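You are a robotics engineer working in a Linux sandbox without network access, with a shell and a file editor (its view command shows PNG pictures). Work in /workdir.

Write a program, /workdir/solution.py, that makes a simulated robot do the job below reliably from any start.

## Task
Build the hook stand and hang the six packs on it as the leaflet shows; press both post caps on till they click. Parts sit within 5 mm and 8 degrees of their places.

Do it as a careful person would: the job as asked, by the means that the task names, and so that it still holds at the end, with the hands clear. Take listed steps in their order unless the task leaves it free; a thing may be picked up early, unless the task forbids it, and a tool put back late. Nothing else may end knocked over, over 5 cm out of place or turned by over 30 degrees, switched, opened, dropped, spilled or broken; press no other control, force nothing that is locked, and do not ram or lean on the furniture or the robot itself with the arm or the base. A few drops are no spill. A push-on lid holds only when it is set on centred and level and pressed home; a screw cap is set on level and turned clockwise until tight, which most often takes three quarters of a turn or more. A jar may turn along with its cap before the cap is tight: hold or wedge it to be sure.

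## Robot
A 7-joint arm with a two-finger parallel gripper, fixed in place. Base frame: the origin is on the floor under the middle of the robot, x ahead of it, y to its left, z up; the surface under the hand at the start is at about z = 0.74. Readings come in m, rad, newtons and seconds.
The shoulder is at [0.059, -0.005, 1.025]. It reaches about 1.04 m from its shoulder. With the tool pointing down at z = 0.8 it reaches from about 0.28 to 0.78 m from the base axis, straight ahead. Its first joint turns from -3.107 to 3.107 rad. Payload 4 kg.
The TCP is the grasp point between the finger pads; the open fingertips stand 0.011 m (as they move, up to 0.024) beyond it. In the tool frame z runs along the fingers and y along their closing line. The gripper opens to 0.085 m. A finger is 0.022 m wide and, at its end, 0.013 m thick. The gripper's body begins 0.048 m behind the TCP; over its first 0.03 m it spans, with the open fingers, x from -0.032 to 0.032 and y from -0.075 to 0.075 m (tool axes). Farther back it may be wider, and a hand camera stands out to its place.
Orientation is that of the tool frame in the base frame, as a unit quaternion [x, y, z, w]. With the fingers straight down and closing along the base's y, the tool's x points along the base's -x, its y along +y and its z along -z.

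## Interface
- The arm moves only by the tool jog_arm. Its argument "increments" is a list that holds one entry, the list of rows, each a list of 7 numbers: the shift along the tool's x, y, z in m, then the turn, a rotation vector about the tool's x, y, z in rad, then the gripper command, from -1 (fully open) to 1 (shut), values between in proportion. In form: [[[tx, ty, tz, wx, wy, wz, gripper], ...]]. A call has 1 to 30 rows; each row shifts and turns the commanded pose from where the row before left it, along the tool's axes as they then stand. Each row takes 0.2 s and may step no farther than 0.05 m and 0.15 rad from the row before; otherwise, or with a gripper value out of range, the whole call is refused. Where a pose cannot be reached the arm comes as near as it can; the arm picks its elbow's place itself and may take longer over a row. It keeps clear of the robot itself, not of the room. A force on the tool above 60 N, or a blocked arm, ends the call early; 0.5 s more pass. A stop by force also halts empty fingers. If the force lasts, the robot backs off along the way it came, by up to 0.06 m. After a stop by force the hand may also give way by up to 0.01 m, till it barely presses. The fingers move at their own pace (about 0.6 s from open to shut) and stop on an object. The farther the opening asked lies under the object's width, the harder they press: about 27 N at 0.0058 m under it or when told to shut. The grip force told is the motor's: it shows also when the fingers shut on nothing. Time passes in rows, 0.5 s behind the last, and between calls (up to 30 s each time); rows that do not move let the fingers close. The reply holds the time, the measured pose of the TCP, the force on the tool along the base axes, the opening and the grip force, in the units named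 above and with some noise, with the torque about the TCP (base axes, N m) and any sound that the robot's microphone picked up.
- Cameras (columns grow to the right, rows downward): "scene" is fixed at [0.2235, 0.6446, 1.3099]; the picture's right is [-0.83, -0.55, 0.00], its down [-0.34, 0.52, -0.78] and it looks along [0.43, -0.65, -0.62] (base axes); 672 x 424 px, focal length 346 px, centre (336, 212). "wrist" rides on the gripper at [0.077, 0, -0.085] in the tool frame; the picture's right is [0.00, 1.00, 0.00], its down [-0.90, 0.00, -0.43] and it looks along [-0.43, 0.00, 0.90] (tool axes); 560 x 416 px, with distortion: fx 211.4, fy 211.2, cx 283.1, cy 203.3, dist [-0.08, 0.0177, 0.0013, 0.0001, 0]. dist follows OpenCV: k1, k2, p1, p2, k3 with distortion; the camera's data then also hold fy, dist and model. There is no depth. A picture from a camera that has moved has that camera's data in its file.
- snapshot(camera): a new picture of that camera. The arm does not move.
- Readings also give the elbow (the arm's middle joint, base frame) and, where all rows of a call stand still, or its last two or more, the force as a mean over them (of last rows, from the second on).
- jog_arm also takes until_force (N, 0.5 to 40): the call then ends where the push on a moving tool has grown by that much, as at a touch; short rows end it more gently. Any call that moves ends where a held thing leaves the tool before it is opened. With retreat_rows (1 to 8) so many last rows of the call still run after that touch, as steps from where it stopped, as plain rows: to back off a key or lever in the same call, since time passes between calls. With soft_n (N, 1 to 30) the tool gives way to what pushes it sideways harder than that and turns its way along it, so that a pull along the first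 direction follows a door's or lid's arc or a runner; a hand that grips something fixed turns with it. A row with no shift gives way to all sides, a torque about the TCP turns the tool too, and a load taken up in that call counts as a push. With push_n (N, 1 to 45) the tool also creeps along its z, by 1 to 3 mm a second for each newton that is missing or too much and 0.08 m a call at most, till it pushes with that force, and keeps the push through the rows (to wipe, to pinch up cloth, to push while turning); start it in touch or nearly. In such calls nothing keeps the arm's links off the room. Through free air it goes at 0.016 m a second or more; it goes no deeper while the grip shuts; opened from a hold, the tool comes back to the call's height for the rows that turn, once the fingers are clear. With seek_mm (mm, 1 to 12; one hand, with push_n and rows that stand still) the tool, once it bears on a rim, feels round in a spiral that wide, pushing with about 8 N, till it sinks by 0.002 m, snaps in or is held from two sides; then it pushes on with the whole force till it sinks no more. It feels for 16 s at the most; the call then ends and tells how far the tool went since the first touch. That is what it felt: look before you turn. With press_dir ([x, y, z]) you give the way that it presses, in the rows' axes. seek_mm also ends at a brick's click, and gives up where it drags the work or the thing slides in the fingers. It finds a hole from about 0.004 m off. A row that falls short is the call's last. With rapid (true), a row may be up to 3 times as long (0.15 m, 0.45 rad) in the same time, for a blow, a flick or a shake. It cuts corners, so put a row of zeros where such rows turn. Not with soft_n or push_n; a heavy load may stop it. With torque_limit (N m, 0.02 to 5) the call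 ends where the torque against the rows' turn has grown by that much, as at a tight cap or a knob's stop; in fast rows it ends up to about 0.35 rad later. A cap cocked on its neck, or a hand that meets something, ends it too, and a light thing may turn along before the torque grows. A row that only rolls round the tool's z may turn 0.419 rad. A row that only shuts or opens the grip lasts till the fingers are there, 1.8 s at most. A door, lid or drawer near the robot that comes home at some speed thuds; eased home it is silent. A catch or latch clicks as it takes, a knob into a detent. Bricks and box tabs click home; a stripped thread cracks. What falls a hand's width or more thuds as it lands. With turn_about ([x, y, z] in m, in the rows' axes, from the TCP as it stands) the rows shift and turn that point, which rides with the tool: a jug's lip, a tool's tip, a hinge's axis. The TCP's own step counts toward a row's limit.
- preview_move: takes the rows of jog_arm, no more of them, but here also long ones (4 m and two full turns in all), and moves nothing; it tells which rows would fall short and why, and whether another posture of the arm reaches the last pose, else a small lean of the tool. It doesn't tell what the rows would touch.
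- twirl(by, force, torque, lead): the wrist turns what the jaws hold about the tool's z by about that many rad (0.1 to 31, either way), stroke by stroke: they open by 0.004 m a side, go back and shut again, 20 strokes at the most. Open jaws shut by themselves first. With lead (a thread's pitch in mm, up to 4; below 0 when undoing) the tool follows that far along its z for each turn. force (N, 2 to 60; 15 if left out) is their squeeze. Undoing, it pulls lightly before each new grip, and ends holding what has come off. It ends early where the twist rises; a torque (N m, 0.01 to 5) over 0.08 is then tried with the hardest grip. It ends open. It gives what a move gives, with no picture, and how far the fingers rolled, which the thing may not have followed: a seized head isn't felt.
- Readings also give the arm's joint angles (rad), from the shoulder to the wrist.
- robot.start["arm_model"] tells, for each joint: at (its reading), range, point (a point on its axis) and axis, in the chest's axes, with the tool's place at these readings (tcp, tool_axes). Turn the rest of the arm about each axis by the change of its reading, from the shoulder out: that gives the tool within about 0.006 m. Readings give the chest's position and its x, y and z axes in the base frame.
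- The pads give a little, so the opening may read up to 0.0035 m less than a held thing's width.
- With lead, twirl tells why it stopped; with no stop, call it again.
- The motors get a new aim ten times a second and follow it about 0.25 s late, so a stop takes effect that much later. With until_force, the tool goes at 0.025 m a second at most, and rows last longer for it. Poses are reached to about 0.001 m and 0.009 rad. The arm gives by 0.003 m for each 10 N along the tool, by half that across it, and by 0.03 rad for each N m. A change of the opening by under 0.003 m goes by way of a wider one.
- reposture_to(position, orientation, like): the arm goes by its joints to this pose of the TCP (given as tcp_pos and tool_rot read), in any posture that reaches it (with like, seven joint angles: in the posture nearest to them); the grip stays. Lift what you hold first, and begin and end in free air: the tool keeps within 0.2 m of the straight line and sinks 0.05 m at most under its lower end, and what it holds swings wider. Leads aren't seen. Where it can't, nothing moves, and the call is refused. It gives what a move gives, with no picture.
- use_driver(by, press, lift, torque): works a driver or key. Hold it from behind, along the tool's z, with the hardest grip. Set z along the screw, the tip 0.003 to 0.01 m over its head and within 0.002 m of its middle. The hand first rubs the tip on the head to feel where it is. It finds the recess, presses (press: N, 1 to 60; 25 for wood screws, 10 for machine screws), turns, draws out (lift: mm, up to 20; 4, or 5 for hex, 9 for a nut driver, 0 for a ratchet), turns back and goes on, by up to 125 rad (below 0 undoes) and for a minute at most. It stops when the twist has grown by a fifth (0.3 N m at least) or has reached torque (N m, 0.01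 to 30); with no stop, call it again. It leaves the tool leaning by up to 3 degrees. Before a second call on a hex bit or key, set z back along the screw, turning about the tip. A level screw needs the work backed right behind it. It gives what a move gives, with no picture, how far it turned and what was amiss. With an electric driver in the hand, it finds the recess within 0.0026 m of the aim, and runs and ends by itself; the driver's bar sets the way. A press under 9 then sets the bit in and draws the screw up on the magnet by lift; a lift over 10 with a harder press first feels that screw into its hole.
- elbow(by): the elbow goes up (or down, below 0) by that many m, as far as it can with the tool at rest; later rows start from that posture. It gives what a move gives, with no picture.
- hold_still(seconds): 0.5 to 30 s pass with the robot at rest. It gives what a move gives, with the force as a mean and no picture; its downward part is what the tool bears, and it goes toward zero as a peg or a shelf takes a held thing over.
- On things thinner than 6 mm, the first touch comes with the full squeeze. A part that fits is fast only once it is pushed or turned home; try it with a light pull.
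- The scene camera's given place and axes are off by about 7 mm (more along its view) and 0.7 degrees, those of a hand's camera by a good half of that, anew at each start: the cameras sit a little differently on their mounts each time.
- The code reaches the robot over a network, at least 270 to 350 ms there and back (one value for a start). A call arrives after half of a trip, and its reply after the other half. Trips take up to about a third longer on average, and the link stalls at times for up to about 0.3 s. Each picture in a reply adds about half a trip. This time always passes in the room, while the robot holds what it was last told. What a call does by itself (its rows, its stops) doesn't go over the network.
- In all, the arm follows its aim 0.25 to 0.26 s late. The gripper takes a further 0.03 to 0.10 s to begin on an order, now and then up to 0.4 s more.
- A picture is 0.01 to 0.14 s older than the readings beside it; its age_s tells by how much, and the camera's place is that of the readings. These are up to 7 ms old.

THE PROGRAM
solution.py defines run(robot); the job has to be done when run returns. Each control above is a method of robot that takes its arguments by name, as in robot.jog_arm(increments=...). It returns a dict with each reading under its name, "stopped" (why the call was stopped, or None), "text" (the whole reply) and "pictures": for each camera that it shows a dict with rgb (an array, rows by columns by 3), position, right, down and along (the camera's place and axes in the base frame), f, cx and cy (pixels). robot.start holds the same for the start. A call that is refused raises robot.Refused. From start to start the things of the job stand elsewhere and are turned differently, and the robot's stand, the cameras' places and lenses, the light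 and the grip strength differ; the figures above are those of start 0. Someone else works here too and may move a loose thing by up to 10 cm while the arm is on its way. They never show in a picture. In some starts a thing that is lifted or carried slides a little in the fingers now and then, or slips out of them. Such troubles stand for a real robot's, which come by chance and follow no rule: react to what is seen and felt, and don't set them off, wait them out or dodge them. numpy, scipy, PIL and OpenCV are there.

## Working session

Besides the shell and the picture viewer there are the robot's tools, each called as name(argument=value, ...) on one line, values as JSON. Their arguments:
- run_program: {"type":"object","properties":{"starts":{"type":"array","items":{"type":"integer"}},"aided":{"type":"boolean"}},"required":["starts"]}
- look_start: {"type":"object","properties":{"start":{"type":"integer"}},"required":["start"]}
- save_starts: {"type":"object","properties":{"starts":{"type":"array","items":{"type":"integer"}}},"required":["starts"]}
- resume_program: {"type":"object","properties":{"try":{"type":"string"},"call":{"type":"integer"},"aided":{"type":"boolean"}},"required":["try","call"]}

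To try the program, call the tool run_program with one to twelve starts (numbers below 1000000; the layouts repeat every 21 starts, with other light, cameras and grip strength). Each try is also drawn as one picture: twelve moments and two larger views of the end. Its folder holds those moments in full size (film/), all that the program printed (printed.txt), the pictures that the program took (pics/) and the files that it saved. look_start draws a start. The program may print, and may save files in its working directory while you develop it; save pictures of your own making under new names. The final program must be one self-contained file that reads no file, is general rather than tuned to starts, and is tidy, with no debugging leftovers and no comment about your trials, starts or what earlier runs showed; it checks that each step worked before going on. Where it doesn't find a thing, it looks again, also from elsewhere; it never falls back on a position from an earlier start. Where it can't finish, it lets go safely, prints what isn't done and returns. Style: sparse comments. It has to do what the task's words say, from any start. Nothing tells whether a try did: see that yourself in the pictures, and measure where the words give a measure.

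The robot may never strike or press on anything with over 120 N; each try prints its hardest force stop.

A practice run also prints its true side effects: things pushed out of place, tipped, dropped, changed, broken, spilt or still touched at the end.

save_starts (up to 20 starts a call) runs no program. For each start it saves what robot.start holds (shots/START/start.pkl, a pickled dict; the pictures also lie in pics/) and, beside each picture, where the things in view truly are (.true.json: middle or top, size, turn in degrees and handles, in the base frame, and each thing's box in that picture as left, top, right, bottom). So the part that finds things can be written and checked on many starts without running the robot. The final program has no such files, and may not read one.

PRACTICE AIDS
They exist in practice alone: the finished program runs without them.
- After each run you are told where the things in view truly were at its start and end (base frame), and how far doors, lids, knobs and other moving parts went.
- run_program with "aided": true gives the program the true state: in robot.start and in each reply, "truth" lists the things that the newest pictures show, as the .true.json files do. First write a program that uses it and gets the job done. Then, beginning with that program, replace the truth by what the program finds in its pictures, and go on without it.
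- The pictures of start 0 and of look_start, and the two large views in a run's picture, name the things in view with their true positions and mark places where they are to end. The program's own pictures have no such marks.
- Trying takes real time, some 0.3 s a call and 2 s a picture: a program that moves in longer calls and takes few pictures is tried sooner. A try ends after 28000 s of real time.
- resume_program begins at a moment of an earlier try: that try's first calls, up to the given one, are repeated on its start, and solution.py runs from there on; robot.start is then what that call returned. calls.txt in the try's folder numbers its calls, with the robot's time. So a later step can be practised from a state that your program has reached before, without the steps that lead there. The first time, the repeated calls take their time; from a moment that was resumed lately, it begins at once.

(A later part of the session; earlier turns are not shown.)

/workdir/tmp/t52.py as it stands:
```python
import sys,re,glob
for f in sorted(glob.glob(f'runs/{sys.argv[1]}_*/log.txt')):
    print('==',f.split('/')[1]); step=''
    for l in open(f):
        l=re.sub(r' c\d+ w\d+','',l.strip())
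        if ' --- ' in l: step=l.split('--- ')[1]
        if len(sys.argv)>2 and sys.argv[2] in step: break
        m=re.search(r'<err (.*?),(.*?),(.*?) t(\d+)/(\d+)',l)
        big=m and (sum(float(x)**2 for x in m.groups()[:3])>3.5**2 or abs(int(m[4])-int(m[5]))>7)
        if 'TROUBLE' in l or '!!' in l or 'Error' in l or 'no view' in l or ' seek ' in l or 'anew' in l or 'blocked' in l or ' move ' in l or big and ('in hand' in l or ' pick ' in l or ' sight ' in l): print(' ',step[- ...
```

run_program(starts=[107,108,111,112,113,116,117,120,121,124,125,118], aided=true)

```text
start 107: the program ran to its end; ended at 1938 s after 877 calls; force stops 0; side effects: none; picture: runs/017_start107/film.png
truly, at the start (base frame, m): hook stand base middle [0.55, 0.07, 0.763], turned -95.0 degrees; notched bar middle [0.307, -0.247, 0.755], turned -87.0 degrees; stand post middle [0.525, -0.277, 0.845], turned -90.0 degrees; stand post middle [0.605, -0.277, 0.845], turned -90.0 degrees; display hook middle [0.398, 0.357, 0.772], turned -139.0 degrees; rim block pack middle [0.355, 0.02, 0.789], turned 73.0 degrees; rim block pack middle [0.4, 0.486, 0.797], turned -90.0 degrees; display hook middle [0.706, 0.402, 0.746], turned 132.0 degrees; drain powder pack middle [0.327, 0.112, 0.789], turned 132.0 degrees; drain powder pack middle [0.315, 0.251, 0.789], turned 147.0 degrees; display hook middle [0.48, 0.331, 0.766], turned -174.0 degrees; camphor tablet pack middle [0.308, 0.415, 0.789], turned -85.0 degrees; camphor tablet pack middle [0.396, 0.191, 0.789], turned 78.0 degrees; header sign middle [0.485, -0.21, 0.801], turned 0.0 degrees; post cap middle [0.672, -0.334, 0.75], turned -31.0 degrees; post cap middle [0.528, -0.358, 0.75], turned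 116.0 degrees
truly, at the end (base frame, m): hook stand base middle [0.55, 0.07, 0.763], turned -95.0 degrees; notched bar middle [0.585, 0.066, 0.912], turned -95.0 degrees; stand post middle [0.576, -0.061, 0.845], turned -67.0 degrees; stand post middle [0.599, 0.194, 0.845], turned 53.0 degrees; display hook middle [0.537, 0.071, 0.916], turned -95.0 degrees; rim block pack middle [0.53, 0.152, 0.863], turned 84.0 degrees; rim block pack middle [0.563, 0.149, 0.865], turned -96.0 degrees; display hook middle [0.529, -0.01, 0.916], turned -95.0 degrees; drain powder pack middle [0.521, 0.072, 0.863], turned 85.0 degrees; drain powder pack middle [0.556, 0.069, 0.865], turned 84.0 degrees; display hook middle [0.544, 0.151, 0.916], turned -95.0 degrees; camphor tablet pack middle [0.547, -0.012, 0.865], turned -95.0 degrees; camphor tablet pack middle [0.515, -0.008, 0.863], turned -95.0 degrees; header sign middle [0.581, 0.067, 0.948], turned 85.0 degrees; post cap middle [0.596, 0.194, 0.941], turned 0.0 degrees; post cap middle [0.572, -0.061, 0.941], turned 131.0 degrees

start 108: the program ran to its end; ended at 2204 s after 1018 calls; force stops 0; side effects: none; picture: runs/017_start108/film.png
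truly, at the start (base frame, m): hook stand base middle [0.412, 0.436, 0.763], turned -41.0 degrees; notched bar middle [0.742, 0.158, 0.755], turned 47.0 degrees; stand post middle [0.638, 0.175, 0.845], turned -45.0 degrees; stand post middle [0.694, 0.232, 0.845], turned -45.0 degrees; display hook middle [0.276, 0.799, 0.758], turned 68.0 degrees; rim block pack middle [0.317, 0.66, 0.797], turned 131.0 degrees; rim block pack middle [0.123, 0.603, 0.797], turned 136.0 degrees; display hook middle [0.18, 0.651, 0.766], turned -141.0 degrees; drain powder pack middle [0.291, 0.301, 0.789], turned 31.0 degrees; drain powder pack middle [0.198, 0.545, 0.797], turned -32.0 degrees; display hook middle [0.24, 0.367, 0.758], turned 35.0 degrees; camphor tablet pack middle [0.033, 0.675, 0.794], turned 143.0 degrees; camphor tablet pack middle [0.301, 0.526, 0.759], turned -148.0 degrees; header sign middle [0.562, 0.194, 0.801], turned 45.0 degrees; post cap middle [0.429, 0.076, 0.75], turned 11.0 degrees; post cap middle [0.383, 0.298, 0.75], turned 37.0 degrees
truly, at the end (base frame, m): hook stand base middle [0.412, 0.436, 0.763], turned -41.0 degrees; notched bar middle [0.437, 0.463, 0.912], turned 139.0 degrees; stand post middle [0.342, 0.549, 0.845], turned 4.0 degrees; stand post middle [0.534, 0.38, 0.845], turned 157.0 degrees; display hook middle [0.465, 0.375, 0.916], turned -41.0 degrees; rim block pack middle [0.357, 0.493, 0.865], turned 139.0 degrees; rim block pack middle [0.336, 0.469, 0.863], turned 137.0 degrees; display hook middle [0.404, 0.428, 0.916], turned -41.0 degrees; drain powder pack middle [0.394, 0.416, 0.863], turned -41.0 degrees; drain powder pack middle [0.417, 0.442, 0.865], turned -41.0 degrees; display hook middle [0.345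, 0.48, 0.916], turned -41.0 degrees; camphor tablet pack middle [0.477, 0.388, 0.865], turned 138.0 degrees; camphor tablet pack middle [0.455, 0.364, 0.863], turned -42.0 degrees; header sign middle [0.434, 0.462, 0.948], turned 139.0 degrees; post cap middle [0.532, 0.379, 0.941], turned 68.0 degrees; post cap middle [0.34, 0.548, 0.941], turned 63.0 degrees

start 111: the program ran to its end; ended at 1906 s after 839 calls; force stops 0; side effects: none; picture: runs/017_start111/film.png
truly, at the start (base frame, m): hook stand base middle [0.377, 0.461, 0.763], turned -46.0 degrees; notched bar middle [0.481, 0.276, 0.763], turned 45.0 degrees; stand post middle [0.602, 0.211, 0.845], turned -45.0 degrees; stand post middle [0.659, 0.267, 0.845], turned -45.0 degrees; display hook middle [0.101, 0.739, 0.766], turned 91.0 degrees; rim block pack middle [0.235, 0.617, 0.797], turned -101.0 degrees; rim block pack middle [0.192, 0.685, 0.797], turned -68.0 degrees; display hook middle [0.202, 0.816, 0.75], turned -56.0 degrees; drain powder pack middle [0.271, 0.29, 0.789], turned 129.0 degrees; drain powder pack middle [0.261, 0.391, 0.789], turned 88.0 degrees; display hook middle [0.54, 0.461, 0.758], turned 57.0 degrees; camphor tablet pack middle [0.163, 0.363, 0.789], turned 53.0 degrees; camphor tablet pack middle [0.12, 0.433, 0.789], turned 14.0 degrees; header sign middle [0.527, 0.23, 0.801], turned 45.0 degrees; post cap middle [0.626, 0.109, 0.75], turned -13.0 degrees; post cap middle [0.46, 0.021, 0.75], turned -128.0 degrees
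truly, at the end (base frame, m): hook stand base middle [0.377, 0.461, 0.763], turned -46.0 degrees; notched bar middle [0.403, 0.485, 0.912], turned 135.0 degrees; stand post middle [0.494, 0.396, 0.845], turned -34.0 degrees; stand post middle [0.315, 0.578, 0.845], turned 14.0 degrees; display hook middle [0.313, 0.508, 0.916], turned -45.0 degrees; rim block pack middle [0.304, 0.498, 0.863], turned 133.0 degrees; rim block pack middle [0.326, 0.52, 0.865], turned -45.0 degrees; display hook middle [0.425, 0.395, 0.916], turned -45.0 degrees; drain powder pack middle [0.358, 0.441, 0.863], turned 135.0 degrees; drain powder pack middle [0.383, 0.465, 0.865], turned -45.0 degrees; display hook middle [0.369, 0.451, 0.916], turned -45.0 degrees; camphor tablet pack middle [0.439, 0.409, 0.865], turned -45.0 degrees; camphor tablet pack middle [0.415, 0.385, 0.863], turned -45.0 degrees; header sign middle [0.402, 0.483, 0.948], turned 135.0 degrees; post cap middle [0.492, 0.394, 0.941], turned 21.0 degrees; post cap middle [0.313, 0.576, 0.941], turned -121.0 degrees

start 112: the program ran to its end; ended at 4427 s after 1715 calls; force stops 0; side effects: none; picture: runs/017_start112/film.png
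truly, at the start (base frame, m): hook stand base middle [0.388, -0.265, 0.763], turned -133.0 degrees; notched bar middle [0.205, -0.41, 0.763], turned -45.0 degrees; stand post middle [0.14, -0.532, 0.845], turned -135.0 degrees; stand post middle [0.196, -0.588, 0.845], turned -135.0 degrees; display hook middle [0.547, -0.069, 0.766], turned 124.0 degrees; rim block pack middle [0.323, -0.03, 0.789], turned 89.0 degrees; rim block pack middle [0.478, 0.129, 0.789], turned 6.0 degrees; display hook middle [0.769, -0.096, 0.758], turned -39.0 degrees; drain powder pack middle [0.17, -0.183, 0.789], turned 118.0 degrees; drain powder pack middle [0.578, 0.17, 0.789], turned 110.0 degrees; display hook middle [0.599, -0.126, 0.766], turned 114.0 degrees; camphor tablet pack middle [0.339, -0.109, 0.789], turned 50.0 degrees; camphor tablet pack middle [0.58, -0.254, 0.793], turned 63.0 degrees; header sign middle [0.159, -0.456, 0.801], turned -45.0 degrees; post cap middle [-0.03, -0.442, 0.75], turned 86.0 degrees; post cap middle [0.133, -0.241, 0.75], turned 71.0 degrees
truly, at the end (base frame, m): hook stand base middle [0.388, -0.265, 0.763], turned -133.0 degrees; notched bar middle [0.416, -0.291, 0.912], turned 48.0 degrees; stand post middle [0.331, -0.386, 0.845], turned 151.0 degrees; stand post middle [0.503, -0.197, 0.845], turned -132.0 degrees; display hook middle [0.381, -0.259, 0.917], turned -132.0 degrees; rim block pack middle [0.323, -0.03, 0.789], turned 89.0 degrees; rim block pack middle [0.449, -0.213, 0.866], turned -133.0 degrees; display hook middle [0.435, -0.199, 0.917], turned -132.0 degrees; drain powder pack middle [0.17, -0.183, 0.789], turned 118.0 degrees; drain powder pack middle [0.578, 0.17, 0.789], turned 110.0 degrees;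 display hook middle [0.327, -0.318, 0.917], turned -132.0 degrees; camphor tablet pack middle [0.339, -0.109, 0.789], turned 50.0 degrees; camphor tablet pack middle [0.58, -0.254, 0.793], turned 63.0 degrees; header sign middle [0.159, -0.456, 0.801], turned -45.0 degrees; post cap middle [0.503, -0.196, 0.941], turned -136.0 degrees; post cap middle [0.33, -0.385, 0.941], turned 38.0 degrees
  File "solution.py", line 2405, in call
    if time.time()-_T0>_LIMIT*60: raise RuntimeError('wall clock')
                                  ^^^^^^^^^^^^^^^^^^^^^^^^^^^^^^^^
RuntimeError: wall clock

start 113: the program ran to its end; ended at 4655 s after 1779 calls; force stops 0; side effects: none; picture: runs/017_start113/film.png
truly, at the start (base frame, m): hook stand base middle [0.44, 0.121, 0.763], turned -67.0 degrees; notched bar middle [0.435, -0.095, 0.763], turned 0.0 degrees; stand post middle [0.475, -0.227, 0.845], turned -90.0 degrees; stand post middle [0.555, -0.227, 0.845], turned -90.0 degrees; display hook middle [0.592, 0.471, 0.765], turned 8.0 degrees; rim block pack middle [0.237, 0.207, 0.789], turned 97.0 degrees; rim block pack middle [0.687, 0.4, 0.789], turned 56.0 degrees; display hook middle [0.616, 0.163, 0.758], turned 5.0 degrees; drain powder pack middle [0.544, 0.538, 0.797], turned -90.0 degrees; drain powder pack middle [0.426, 0.433, 0.797], turned -69.0 degrees; display hook middle [0.401, 0.564, 0.758], turned -93.0 degrees; camphor tablet pack middle [0.475, 0.345, 0.797], turned 71.0 degrees; camphor tablet pack middle [0.28, 0.132, 0.789], turned -98.0 degrees; header sign middle [0.435, -0.16, 0.801], turned 0.0 degrees; post cap middle [0.255, 0.006, 0.75], turned -48.0 degrees; post cap middle [0.345, -0.316, 0.75],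 turned 113.0 degrees
truly, at the end (base frame, m): hook stand base middle [0.44, 0.121, 0.763], turned -67.0 degrees; notched bar middle [0.476, 0.137, 0.912], turned 113.0 degrees; stand post middle [0.426, 0.254, 0.845], turned -82.0 degrees; stand post middle [0.527, 0.019, 0.845], turned -84.0 degrees; display hook middle [0.452, 0.036, 0.766], turned -78.0 degrees; rim block pack middle [0.237, 0.207, 0.789], turned 97.0 degrees; rim block pack middle [0.687, 0.4, 0.789], turned 56.0 degrees; display hook middle [0.432, 0.119, 0.918], turned -67.0 degrees; drain powder pack middle [0.544, 0.538, 0.797], turned -90.0 degrees; drain powder pack middle [0.426, 0.433, 0.797], turned -69.0 degrees; display hook middle [0.4, 0.192, 0.918], turned -67.0 degrees; camphor tablet pack middle [0.475, 0.345, 0.797], turned 71.0 degrees; camphor tablet pack middle [0.28, 0.132, 0.789], turned -98.0 degrees; header sign middle [0.435, -0.16, 0.801], turned 0.0 degrees; post cap middle [0.527, 0.019, 0.941], turned 21.0 degrees; post cap middle [0.426, 0.254, 0.941], turned -119.0 degrees
  File "solution.py", line 2405, in call
    if time.time()-_T0>_LIMIT*60: raise RuntimeError('wall clock')
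                                  ^^^^^^^^^^^^^^^^^^^^^^^^^^^^^^^^
RuntimeError: wall clock

start 116: the program ran to its end; ended at 2003 s after 904 calls; force stops 0; side effects: none; picture: runs/017_start116/film.png
truly, at the start (base frame, m): hook stand base middle [0.605, 0.129, 0.763], turned -93.0 degrees; notched bar middle [0.559, -0.1, 0.763], turned -4.0 degrees; stand post middle [0.589, -0.235, 0.845], turned -94.0 degrees; stand post middle [0.669, -0.241, 0.845], turned -94.0 degrees; display hook middle [0.748, 0.54, 0.758], turned 75.0 degrees; rim block pack middle [0.466, 0.197, 0.789], turned -109.0 degrees; rim block pack middle [0.715, 0.346, 0.794], turned 3.0 degrees; display hook middle [0.713, 0.44, 0.762], turned -138.0 degrees; drain powder pack middle [0.627, 0.396, 0.797], turned 110.0 degrees; drain powder pack middle [0.351, 0.436, 0.789], turned 96.0 degrees; display hook middle [0.591, 0.477, 0.766], turned 71.0 degrees; camphor tablet pack middle [0.724, 0.615, 0.789], turned 24.0 degrees; camphor tablet pack middle [0.409, 0.176, 0.789], turned 99.0 degrees; header sign middle [0.554, -0.165, 0.801], turned -4.0 degrees; post cap middle [0.378, 0.087, 0.75], turned 20.0 degrees; post cap middle [0.436, -0.322, 0.75], turned 16.0 degrees
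truly, at the end (base frame, m): hook stand base middle [0.605, 0.129, 0.763], turned -93.0 degrees; notched bar middle [0.641, 0.127, 0.912], turned 87.0 degrees; stand post middle [0.65, 0.255, 0.845], turned -3.0 degrees; stand post middle [0.636, -0.001, 0.845], turned -47.0 degrees; display hook middle [0.593, 0.129, 0.916], turned -93.0 degrees; rim block pack middle [0.582, 0.209, 0.863], turned 87.0 degrees; rim block pack middle [0.615, 0.208, 0.865], turned -93.0 degrees; display hook middle [0.589, 0.051, 0.916], turned -93.0 degrees; drain powder pack middle [0.612, 0.129, 0.865], turned 88.0 degrees; drain powder pack middle [0.578, 0.13, 0.863], turned 88.0 degrees; display hook middle [0.597, 0.209, 0.916], turned -93.0 degrees; camphor tablet pack middle [0.574, 0.052, 0.863], turned 86.0 degrees; camphor tablet pack middle [0.607, 0.05, 0.865], turned 87.0 degrees; header sign middle [0.638, 0.127, 0.948], turned 87.0 degrees; post cap middle [0.646, 0.255, 0.941], turned -63.0 degrees; post cap middle [0.634, 0.0, 0.941], turned 41.0 degrees

start 117: the program ran to its end; ended at 2210 s after 1026 calls; force stops 0; side effects: none; picture: runs/017_start117/film.png
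truly, at the start (base frame, m): hook stand base middle [0.519, 0.065, 0.763], turned -77.0 degrees; notched bar middle [0.435, -0.145, 0.763], turned 0.0 degrees; stand post middle [0.475, -0.277, 0.845], turned -90.0 degrees; stand post middle [0.555, -0.277, 0.845], turned -90.0 degrees; display hook middle [0.536, 0.471, 0.766], turned 122.0 degrees; rim block pack middle [0.358, 0.1, 0.789], turned 12.0 degrees; rim block pack middle [0.289, 0.535, 0.789], turned -177.0 degrees; display hook middle [0.249, 0.45, 0.758], turned -174.0 degrees; drain powder pack middle [0.275, 0.041, 0.789], turned 121.0 degrees; drain powder pack middle [0.329, 0.162, 0.789], turned 110.0 degrees; display hook middle [0.662, 0.384, 0.758], turned 72.0 degrees; camphor tablet pack middle [0.347, 0.444, 0.797], turned 86.0 degrees; camphor tablet pack middle [0.422, 0.317, 0.797], turned -157.0 degrees; header sign middle [0.435, -0.21, 0.801], turned 0.0 degrees; post cap middle [0.68, -0.217, 0.75], turned -158.0 degrees; post cap middle [0.295, -0.08, 0.75], turned -35.0 degrees
truly, at the end (base frame, m): hook stand base middle [0.519, 0.065, 0.763], turned -77.0 degrees; notched bar middle [0.552, 0.073, 0.912], turned 104.0 degrees; stand post middle [0.585, -0.051, 0.845], turned -46.0 degrees; stand post middle [0.525, 0.198, 0.845], turned -76.0 degrees; display hook middle [0.487, 0.139, 0.916], turned -76.0 degrees; rim block pack middle [0.473, 0.136, 0.862], turned -76.0 degrees; rim block pack middle [0.505, 0.144, 0.865], turned 104.0 degrees; display hook middle [0.506, 0.061, 0.916], turned -76.0 degrees; drain powder pack middle [0.492, 0.058, 0.862], turned 104.0 degrees; drain powder pack middle [0.524, 0.066, 0.865], turned 104.0 degrees; display hook middle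 [0.524, -0.016, 0.916], turned -76.0 degrees; camphor tablet pack middle [0.541, -0.012, 0.865], turned 103.0 degrees; camphor tablet pack middle [0.511, -0.02, 0.863], turned 103.0 degrees; header sign middle [0.549, 0.072, 0.948], turned -76.0 degrees; post cap middle [0.522, 0.197, 0.941], turned -105.0 degrees; post cap middle [0.581, -0.052, 0.941], turned 36.0 degrees

start 120: the program ran to its end; ended at 2035 s after 897 calls; force stops 0; side effects: none; picture: runs/017_start120/film.png
truly, at the start (base frame, m): hook stand base middle [0.615, 0.187, 0.763], turned -98.0 degrees; notched bar middle [0.385, -0.034, 0.763], turned 101.0 degrees; stand post middle [0.575, -0.177, 0.845], turned -90.0 degrees; stand post middle [0.655, -0.177, 0.845], turned -90.0 degrees; display hook middle [0.749, 0.467, 0.758], turned 173.0 degrees; rim block pack middle [0.543, 0.424, 0.797], turned -157.0 degrees; rim block pack middle [0.439, 0.637, 0.779], turned -25.0 degrees; display hook middle [0.777, 0.567, 0.758], turned 55.0 degrees; drain powder pack middle [0.477, 0.171, 0.789], turned 6.0 degrees; drain powder pack middle [0.319, 0.431, 0.75], turned 31.0 degrees; display hook middle [0.582, 0.545, 0.766], turned 105.0 degrees; camphor tablet pack middle [0.613, 0.394, 0.797], turned -67.0 degrees; camphor tablet pack middle [0.437, 0.26, 0.789], turned -93.0 degrees; header sign middle [0.535, -0.11, 0.801], turned 0.0 degrees; post cap middle [0.715, -0.128, 0.75], turned 146.0 degrees; post cap middle [0.531, -0.184, 0.758], turned -92.0 degrees
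truly, at the end (base frame, m): hook stand base middle [0.615, 0.187, 0.763], turned -98.0 degrees; notched bar middle [0.65, 0.182, 0.912], turned 82.0 degrees; stand post middle [0.635, 0.055, 0.845], turned -66.0 degrees; stand post middle [0.67, 0.309, 0.845], turned -25.0 degrees; display hook middle [0.614, 0.267, 0.916], turned -98.0 degrees; rim block pack middle [0.632, 0.265, 0.865], turned -98.0 degrees; rim block pack middle [0.598, 0.269, 0.863], turned -98.0 degrees; display hook middle [0.591, 0.11, 0.916], turned -98.0 degrees; drain powder pack middle [0.623, 0.186, 0.865], turned -98.0 degrees; drain powder pack middle [0.587, 0.191, 0.863], turned -98.0 degrees; display hook middle [0.602, 0.189, 0.916], turned -98.0 degrees; camphor tablet pack middle [0.611, 0.107, 0.865], turned -97.0 degrees; camphor tablet pack middle [0.578, 0.112, 0.863], turned -98.0 degrees; header sign middle [0.647, 0.182, 0.948], turned 82.0 degrees; post cap middle [0.631, 0.056, 0.941], turned 179.0 degrees; post cap middle [0.668, 0.309, 0.941], turned -80.0 degrees

start 121: the program ran to its end; ended at 2155 s after 924 calls; force stops 0; side effects: none; picture: runs/017_start121/film.png
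truly, at the start (base frame, m): hook stand base middle [0.473, 0.077, 0.763], turned -92.0 degrees; notched bar middle [0.433, -0.146, 0.763], turned -3.0 degrees; stand post middle [0.466, -0.28, 0.845], turned -93.0 degrees; stand post middle [0.546, -0.284, 0.845], turned -93.0 degrees; display hook middle [0.488, 0.459, 0.765], turned 180.0 degrees; rim block pack middle [0.324, 0.058, 0.789], turned 170.0 degrees; rim block pack middle [0.439, 0.453, 0.797], turned -82.0 degrees; display hook middle [0.61, 0.43, 0.758], turned -1.0 degrees; drain powder pack middle [0.258, 0.41, 0.789], turned 87.0 degrees; drain powder pack middle [0.285, 0.595, 0.789], turned 176.0 degrees; display hook middle [0.619, 0.217, 0.746], turned 93.0 degrees; camphor tablet pack middle [0.346, 0.195, 0.789], turned 25.0 degrees; camphor tablet pack middle [0.34, 0.116, 0.789], turned 132.0 degrees; header sign middle [0.429, -0.211, 0.801], turned -3.0 degrees; post cap middle [0.717, -0.265, 0.75], turned -20.0 degrees; post cap middle [0.294, -0.055, 0.75], turned -143.0 degrees
truly, at the end (base frame, m): hook stand base middle [0.473, 0.077, 0.763], turned -92.0 degrees; notched bar middle [0.508, 0.076, 0.912], turned 88.0 degrees; stand post middle [0.515, 0.203, 0.845], turned -62.0 degrees; stand post middle [0.506, -0.053, 0.845], turned -43.0 degrees; display hook middle [0.462, 0.157, 0.916], turned -92.0 degrees; rim block pack middle [0.447, 0.157, 0.863], turned 89.0 degrees; rim block pack middle [0.48, 0.156, 0.865], turned -92.0 degrees; display hook middle [0.46, 0.077, 0.916], turned -92.0 degrees; drain powder pack middle [0.445, 0.077, 0.863], turned 88.0 degrees; drain powder pack middle [0.478, 0.076, 0.865], turned 89.0 degrees; display hook middle [0.457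, -0.003, 0.916], turned -92.0 degrees; camphor tablet pack middle [0.477, -0.004, 0.865], turned 88.0 degrees; camphor tablet pack middle [0.444, -0.003, 0.863], turned -91.0 degrees; header sign middle [0.506, 0.075, 0.948], turned 88.0 degrees; post cap middle [0.504, -0.052, 0.941], turned -31.0 degrees; post cap middle [0.511, 0.204, 0.941], turned -29.0 degrees

start 124: the program ran to its end; ended at 2388 s after 1074 calls; force stops 0; side effects: none; picture: runs/017_start124/film.png
truly, at the start (base frame, m): hook stand base middle [0.546, 0.219, 0.763], turned -96.0 degrees; notched bar middle [0.491, 0.003, 0.763], turned -2.0 degrees; stand post middle [0.525, -0.13, 0.845], turned -92.0 degrees; stand post middle [0.605, -0.133, 0.845], turned -92.0 degrees; display hook middle [0.664, 0.645, 0.75], turned -111.0 degrees; rim block pack middle [0.476, 0.57, 0.797], turned 80.0 degrees; rim block pack middle [0.327, 0.715, 0.789], turned -7.0 degrees; display hook middle [0.381, 0.525, 0.772], turned -95.0 degrees; drain powder pack middle [0.476, 0.465, 0.797], turned 16.0 degrees; drain powder pack middle [0.403, 0.289, 0.789], turned -105.0 degrees; display hook middle [0.734, 0.525, 0.758], turned 65.0 degrees; camphor tablet pack middle [0.328, 0.329, 0.789], turned -117.0 degrees; camphor tablet pack middle [0.639, 0.418, 0.797], turned 110.0 degrees; header sign middle [0.488, -0.061, 0.801], turned -2.0 degrees; post cap middle [0.315, 0.112, 0.75], turned -175.0 degrees; post cap middle [0.378, -0.209, 0.75], turned 177.0 degrees
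truly, at the end (base frame, m): hook stand base middle [0.546, 0.219, 0.763], turned -96.0 degrees; notched bar middle [0.58, 0.216, 0.912], turned 84.0 degrees; stand post middle [0.57, 0.088, 0.845], turned -35.0 degrees; stand post middle [0.596, 0.343, 0.845], turned -66.0 degrees; display hook middle [0.525, 0.141, 0.916], turned -96.0 degrees; rim block pack middle [0.56, 0.298, 0.865], turned 84.0 degrees; rim block pack middle [0.526, 0.301, 0.862], turned -95.0 degrees; display hook middle [0.54, 0.3, 0.916], turned -96.0 degrees; drain powder pack middle [0.519, 0.222, 0.863], turned -96.0 degrees; drain powder pack middle [0.552, 0.219, 0.865], turned -96.0 degrees; display hook middle [0.532, 0.221, 0.916], turned -96.0 degrees; camphor tablet pack middle [0.543, 0.139, 0.865], turned -96.0 degrees; camphor tablet pack middle [0.508, 0.143, 0.862], turned 84.0 degrees; header sign middle [0.578, 0.216, 0.948], turned 84.0 degrees; post cap middle [0.567, 0.088, 0.941], turned -120.0 degrees; post cap middle [0.592, 0.343, 0.941], turned -107.0 degrees

start 125: the program ran to its end; ended at 2052 s after 915 calls; force stops 0; side effects: none; picture: runs/017_start125/film.png
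truly, at the start (base frame, m): hook stand base middle [0.506, 0.128, 0.763], turned -99.0 degrees; notched bar middle [0.43, -0.098, 0.763], turned -3.0 degrees; stand post middle [0.463, -0.232, 0.845], turned -93.0 degrees; stand post middle [0.543, -0.237, 0.845], turned -93.0 degrees; display hook middle [0.309, 0.342, 0.772], turned -179.0 degrees; rim block pack middle [0.257, 0.442, 0.794], turned -180.0 degrees; rim block pack middle [0.449, 0.385, 0.797], turned 70.0 degrees; display hook middle [0.626, 0.451, 0.758], turned -6.0 degrees; drain powder pack middle [0.336, 0.129, 0.789], turned 49.0 degrees; drain powder pack middle [0.261, 0.261, 0.789], turned 122.0 degrees; display hook middle [0.489, 0.459, 0.766], turned 86.0 degrees; camphor tablet pack middle [0.297, 0.609, 0.789], turned 110.0 degrees; camphor tablet pack middle [0.334, 0.252, 0.789], turned 25.0 degrees; header sign middle [0.426, -0.163, 0.801], turned -3.0 degrees; post cap middle [0.622, -0.182, 0.75], turned 11.0 degrees; post cap middle [0.6, -0.271, 0.751], turned 99.0 degrees
truly, at the end (base frame, m): hook stand base middle [0.506, 0.128, 0.763], turned -99.0 degrees; notched bar middle [0.541, 0.124, 0.912], turned 81.0 degrees; stand post middle [0.524, -0.004, 0.845], turned -38.0 degrees; stand post middle [0.564, 0.249, 0.845], turned 10.0 degrees; display hook middle [0.481, 0.053, 0.916], turned -99.0 degrees; rim block pack middle [0.491, 0.213, 0.863], turned 81.0 degrees; rim block pack middle [0.525, 0.208, 0.865], turned 81.0 degrees; display hook middle [0.507, 0.211, 0.916], turned -99.0 degrees; drain powder pack middle [0.479, 0.133, 0.863], turned 81.0 degrees; drain powder pack middle [0.512, 0.128, 0.865], turned 82.0 degrees; display hook middle [0.494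, 0.131, 0.916], turned -99.0 degrees; camphor tablet pack middle [0.497, 0.05, 0.865], turned 81.0 degrees; camphor tablet pack middle [0.469, 0.056, 0.863], turned -100.0 degrees; header sign middle [0.539, 0.125, 0.948], turned 81.0 degrees; post cap middle [0.562, 0.25, 0.941], turned 24.0 degrees; post cap middle [0.52, -0.002, 0.941], turned 146.0 degrees

start 118: the program ran to its end; ended at 2099 s after 976 calls; force stops 0; side effects: none; picture: runs/017_start118/film.png
truly, at the start (base frame, m): hook stand base middle [0.505, 0.18, 0.763], turned -88.0 degrees; notched bar middle [0.463, -0.022, 0.763], turned 174.0 degrees; stand post middle [0.484, -0.178, 0.845], turned -89.0 degrees; stand post middle [0.564, -0.178, 0.845], turned -89.0 degrees; display hook middle [0.288, 0.296, 0.746], turned -77.0 degrees; rim block pack middle [0.42, 0.613, 0.793], turned 134.0 degrees; rim block pack middle [0.705, 0.425, 0.789], turned -158.0 degrees; display hook middle [0.502, 0.547, 0.766], turned -113.0 degrees; drain powder pack middle [0.251, 0.451, 0.789], turned 89.0 degrees; drain powder pack middle [0.696, 0.536, 0.789], turned -50.0 degrees; display hook middle [0.283, 0.192, 0.758], turned -99.0 degrees; camphor tablet pack middle [0.525, 0.476, 0.797], turned 119.0 degrees; camphor tablet pack middle [0.365, 0.088, 0.789], turned 114.0 degrees; header sign middle [0.444, -0.112, 0.801], turned 1.0 degrees; post cap middle [0.464, -0.254, 0.75], turned -147.0 degrees; post cap middle [0.365, -0.212, 0.758], turned -154.0 degrees
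truly, at the end (base frame, m): hook stand base middle [0.505, 0.18, 0.763], turned -88.0 degrees; notched bar middle [0.541, 0.181, 0.912], turned -88.0 degrees; stand post middle [0.548, 0.053, 0.845], turned -42.0 degrees; stand post middle [0.538, 0.309, 0.845], turned -63.0 degrees; display hook middle [0.493, 0.179, 0.916], turned -88.0 degrees; rim block pack middle [0.508, 0.26, 0.865], turned 92.0 degrees; rim block pack middle [0.476, 0.258, 0.863], turned 94.0 degrees; display hook middle [0.496, 0.098, 0.916], turned -88.0 degrees; drain powder pack middle [0.512, 0.18, 0.865], turned 93.0 degrees; drain powder pack middle [0.48, 0.179, 0.863], turned -87.0 degrees; display hook middle [0.49, 0.259, 0.916], turned -88.0 degrees; camphor tablet pack middle [0.515, 0.099, 0.865], turned 92.0 degrees; camphor tablet pack middle [0.481, 0.098, 0.863], turned 92.0 degrees; header sign middle [0.539, 0.181, 0.948], turned 92.0 degrees; post cap middle [0.535, 0.309, 0.941], turned -59.0 degrees; post cap middle [0.546, 0.053, 0.941], turned -82.0 degrees
```

```bash
cd /workdir && wc -l src/*.py && cp -r src tmp/src_bak9 && python3 tmp/t52.py 017 2>&1 | cut -c1-220 | head -80
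```

```text
    94 src/a_geom.py
   194 src/b_models.py
   325 src/c_vision.py
   292 src/c_x_find.py
    91 src/d_kin.py
    66 src/e_world.py
   247 src/f_arm.py
    91 src/g_grips.py
   310 src/h_job.py
   650 src/i_work.py
  2360 total
== 017_start107
  a post | 79 210s TROUBLE the part left the fingers None
  a post | 113 276s blocked post inf sign
  a post | 120 307s move sign False
  a post | 134 338s TROUBLE the part left the fingers None
  a post | 169 424s TROUBLE the part cannot be put there as it is held None
  otched bar | 278 655s TROUBLE the part left the fingers None
  a hook | 514 1177s in hand 0.67 0.72 [-2.1 0.1 2.7 -0.9 -6.8 -0.4]  <err -2.2,2.1,-2.0 t91/89>
  a hook | 533 1222s pick hook 61 0.71 [0.3 3.3] [0.5 0.2 0.4 5.1 21.8 -5.8]  <err -2.2,2.7,1.2 t86/90>
== 017_start108
   | 56 139s move green False
  a post | 102 244s TROUBLE the part left the fingers None
  a post | 154 372s !! reposture_to thud the held thing left the tool; the commanded pose is now the measured one
  a post | 154 372s TROUBLE the part left the fingers the held thing left the tool; the commanded pose is now the measured one
  a post | 206 486s stand anew 0.89 [-0.004 0.042 0.001 -0.010 0.009 -1.035]
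  a post | 216 524s seek None 34.69 [-0.1 -0.8 6.7] False
  a post | 221 530s in hand 0.38 0.45 [18.1 -0.1 14.8 0.5 -1396.0 -0.6]  <err 21.8,-31.3,16.7 t80/4>
  a post | 221 530s TROUBLE the part does not go in None
  a post | 323 759s !! jog_arm None ROW 3: it sank and bears again, or is held from two sides; the commanded pose is now the measured one
  a post | 323 759s seek ROW 3: it sank and bears again, or is held from two sides; the commanded pose is now the measured one -1.04 [0.300 -0.100 0.10
  a hook | 458 1056s TROUBLE the part left the fingers None
  a hook | 483 1101s move hook False
  green pack | 712 1582s TROUBLE the part left the fingers None
  eader sign | 963 2100s in hand 0.76 0.95 [0.0 0.2 5.4 -0.8 -0.5 0.9]  <err -0.9,0.1,-6.3 t1/1>
== 017_start111
  a hook | 440 1025s blocked hook inf None
  a hook | 440 1025s TROUBLE there is no room for the hand None
  a hook | 485 1122s in hand 0.42 0.45 [-3.3 0.1 -2.1 0.0 -6.1 -0.5]  <err -3.5,1.2,-0.3 t90/106>
  green pack | 631 1472s in hand 0.52 0.59 [-2.5 0.0 3.7 -0.8 4.1 0.2]  <err -2.2,-1.1,-3.4 t0/0>
  eader sign | 802 1829s sight orange 0.61 1.38 5.24 [-1.9 -5.5 0.2 -86.1 30.5 3.2]  <err -4.2,-1.9,0.1 t5/1>
== 017_start112
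  a post | 81 213s !! reposture_to thud None
  a post | 82 214s !! reposture_to None the held thing left the tool; the commanded pose is now the measured one
  a post | 82 214s TROUBLE the part left the fingers the held thing left the tool; the commanded pose is now the measured one
  a post | 220 557s TROUBLE no free way for the arm None
  a post | 247 632s TROUBLE no free way for the arm None
  a post | 273 705s TROUBLE no free way for the arm None
  a post | 301 781s TROUBLE no free way for the arm None
  a post | 322 844s pick post 0 0.59 [0.2 6.5] [1.5 -1.0 -0.0 -7.1 -9.0 -3.0]  <err -3.4,-1.3,-0.0 t1/0>
  a post | 327 854s TROUBLE no free way for the arm None
  a post | 353 928s TROUBLE no free way for the arm None
  a post | 578 1526s pick post 54 0.50 [1.7 19.3] [0.5 -0.2 0.2 1.8 -6.8 22.3]  <err -188.7,-58.0,-90.1 t91/0>
  a post | 585 1537s TROUBLE the fingers did not get hold of the part None
  a post | 829 2215s TROUBLE the part left the fingers None
  a post | 1190 3234s !! jog_arm None ROW 2: the held thing left the tool; the commanded pose is now the measured one
  a post | 1190 3234s TROUBLE the part left the fingers ROW 2: the held thing left the tool; the commanded pose is now the measured one
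  a hook | 1374 3663s TROUBLE the part left the fingers None
  a hook | 1410 3754s !! jog_arm None ROW 5: the held thing left the tool; the commanded pose is now the measured one
  a hook | 1410 3754s TROUBLE the part left the fingers ROW 5: the held thing left the tool; the commanded pose is now the measured one
  a hook | 1481 3916s !! reposture_to None the held thing left the tool; the commanded pose is now the measured one
  a hook | 1481 3916s TROUBLE the part left the fingers the held thing left the tool; the commanded pose is now the measured one
  range pack | if time.time()-_T0>_LIMIT*60: raise RuntimeError('wall clock')
  range pack | RuntimeError: wall clock
== 017_start113
  a hook | 335 738s !! reposture_to thud the held thing left the tool; the commanded pose is now the measured one
  a hook | 335 738s TROUBLE the part left the fingers the held thing left the tool; the commanded pose is now the measured one
  a hook | 396 866s move hook False
  a hook | 396 866s blocked hook inf None
  a hook | 396 866s TROUBLE there is no room for the hand None
  a hook | 423 929s move hook False
  a hook | 423 929s blocked hook inf None
  a hook | 423 929s TROUBLE there is no room for the hand None
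  a hook | 798 1965s move hook False
  a hook | 805 1996s pick hook 83 0.21 [0.5 22.0] [-1.2 0.1 0.3 6.1 47.0 13.3]  <err 155.4,-40.9,55.4 t119/3>
  a hook | 805 1996s TROUBLE the part has moved None
  a hook | 1160 2986s pick hook 93 0.46 [0.4 63.5] [0.0 -0.2 0.3 5.6 36.7 -4.0]  <err -47.3,38.1,-5.5 t74/4>
  a hook | 1167 2998s TROUBLE the fingers did not get hold of the part None
  a hook | 1193 3058s move hook False
  a hook | 1198 3072s pick hook 93 0.35 [0.5 232.2] [-0.5 -0.0 0.2 1.6 67.8 0.3]  <err -43.4,37.0,-9.4 t75/4>
  a hook | 1205 3083s TROUBLE the fingers did not get hold of the part None
  a hook | 1585 4120s move hook False
  a hook | 1585 4120s blocked hook inf None
  a hook | 1585 4120s TROUBLE there is no room for the hand None
  a hook | if time.time()-_T0>_LIMIT*60: raise RuntimeError('wall clock')
  a hook | RuntimeError: wall clock
== 017_start116
  otched bar | 148 353s TROUBLE the part left the fingers None
  a hook | 376 855s TROUBLE the fingers did not get hold of the part None
  a hook | 432 984s in hand 0.48 0.70 [1.6 0.1 4.4 -1.4 2.0 0.6]  <err -2.4,-0.6,-2.6 t0/9>
   blue pack | 464 1045s in hand 0.36 0.51 [17.9 0.0 6.0 -0.1 -487.0 0.1]  <err 7.7,0.7,43.5 t28/0>
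```

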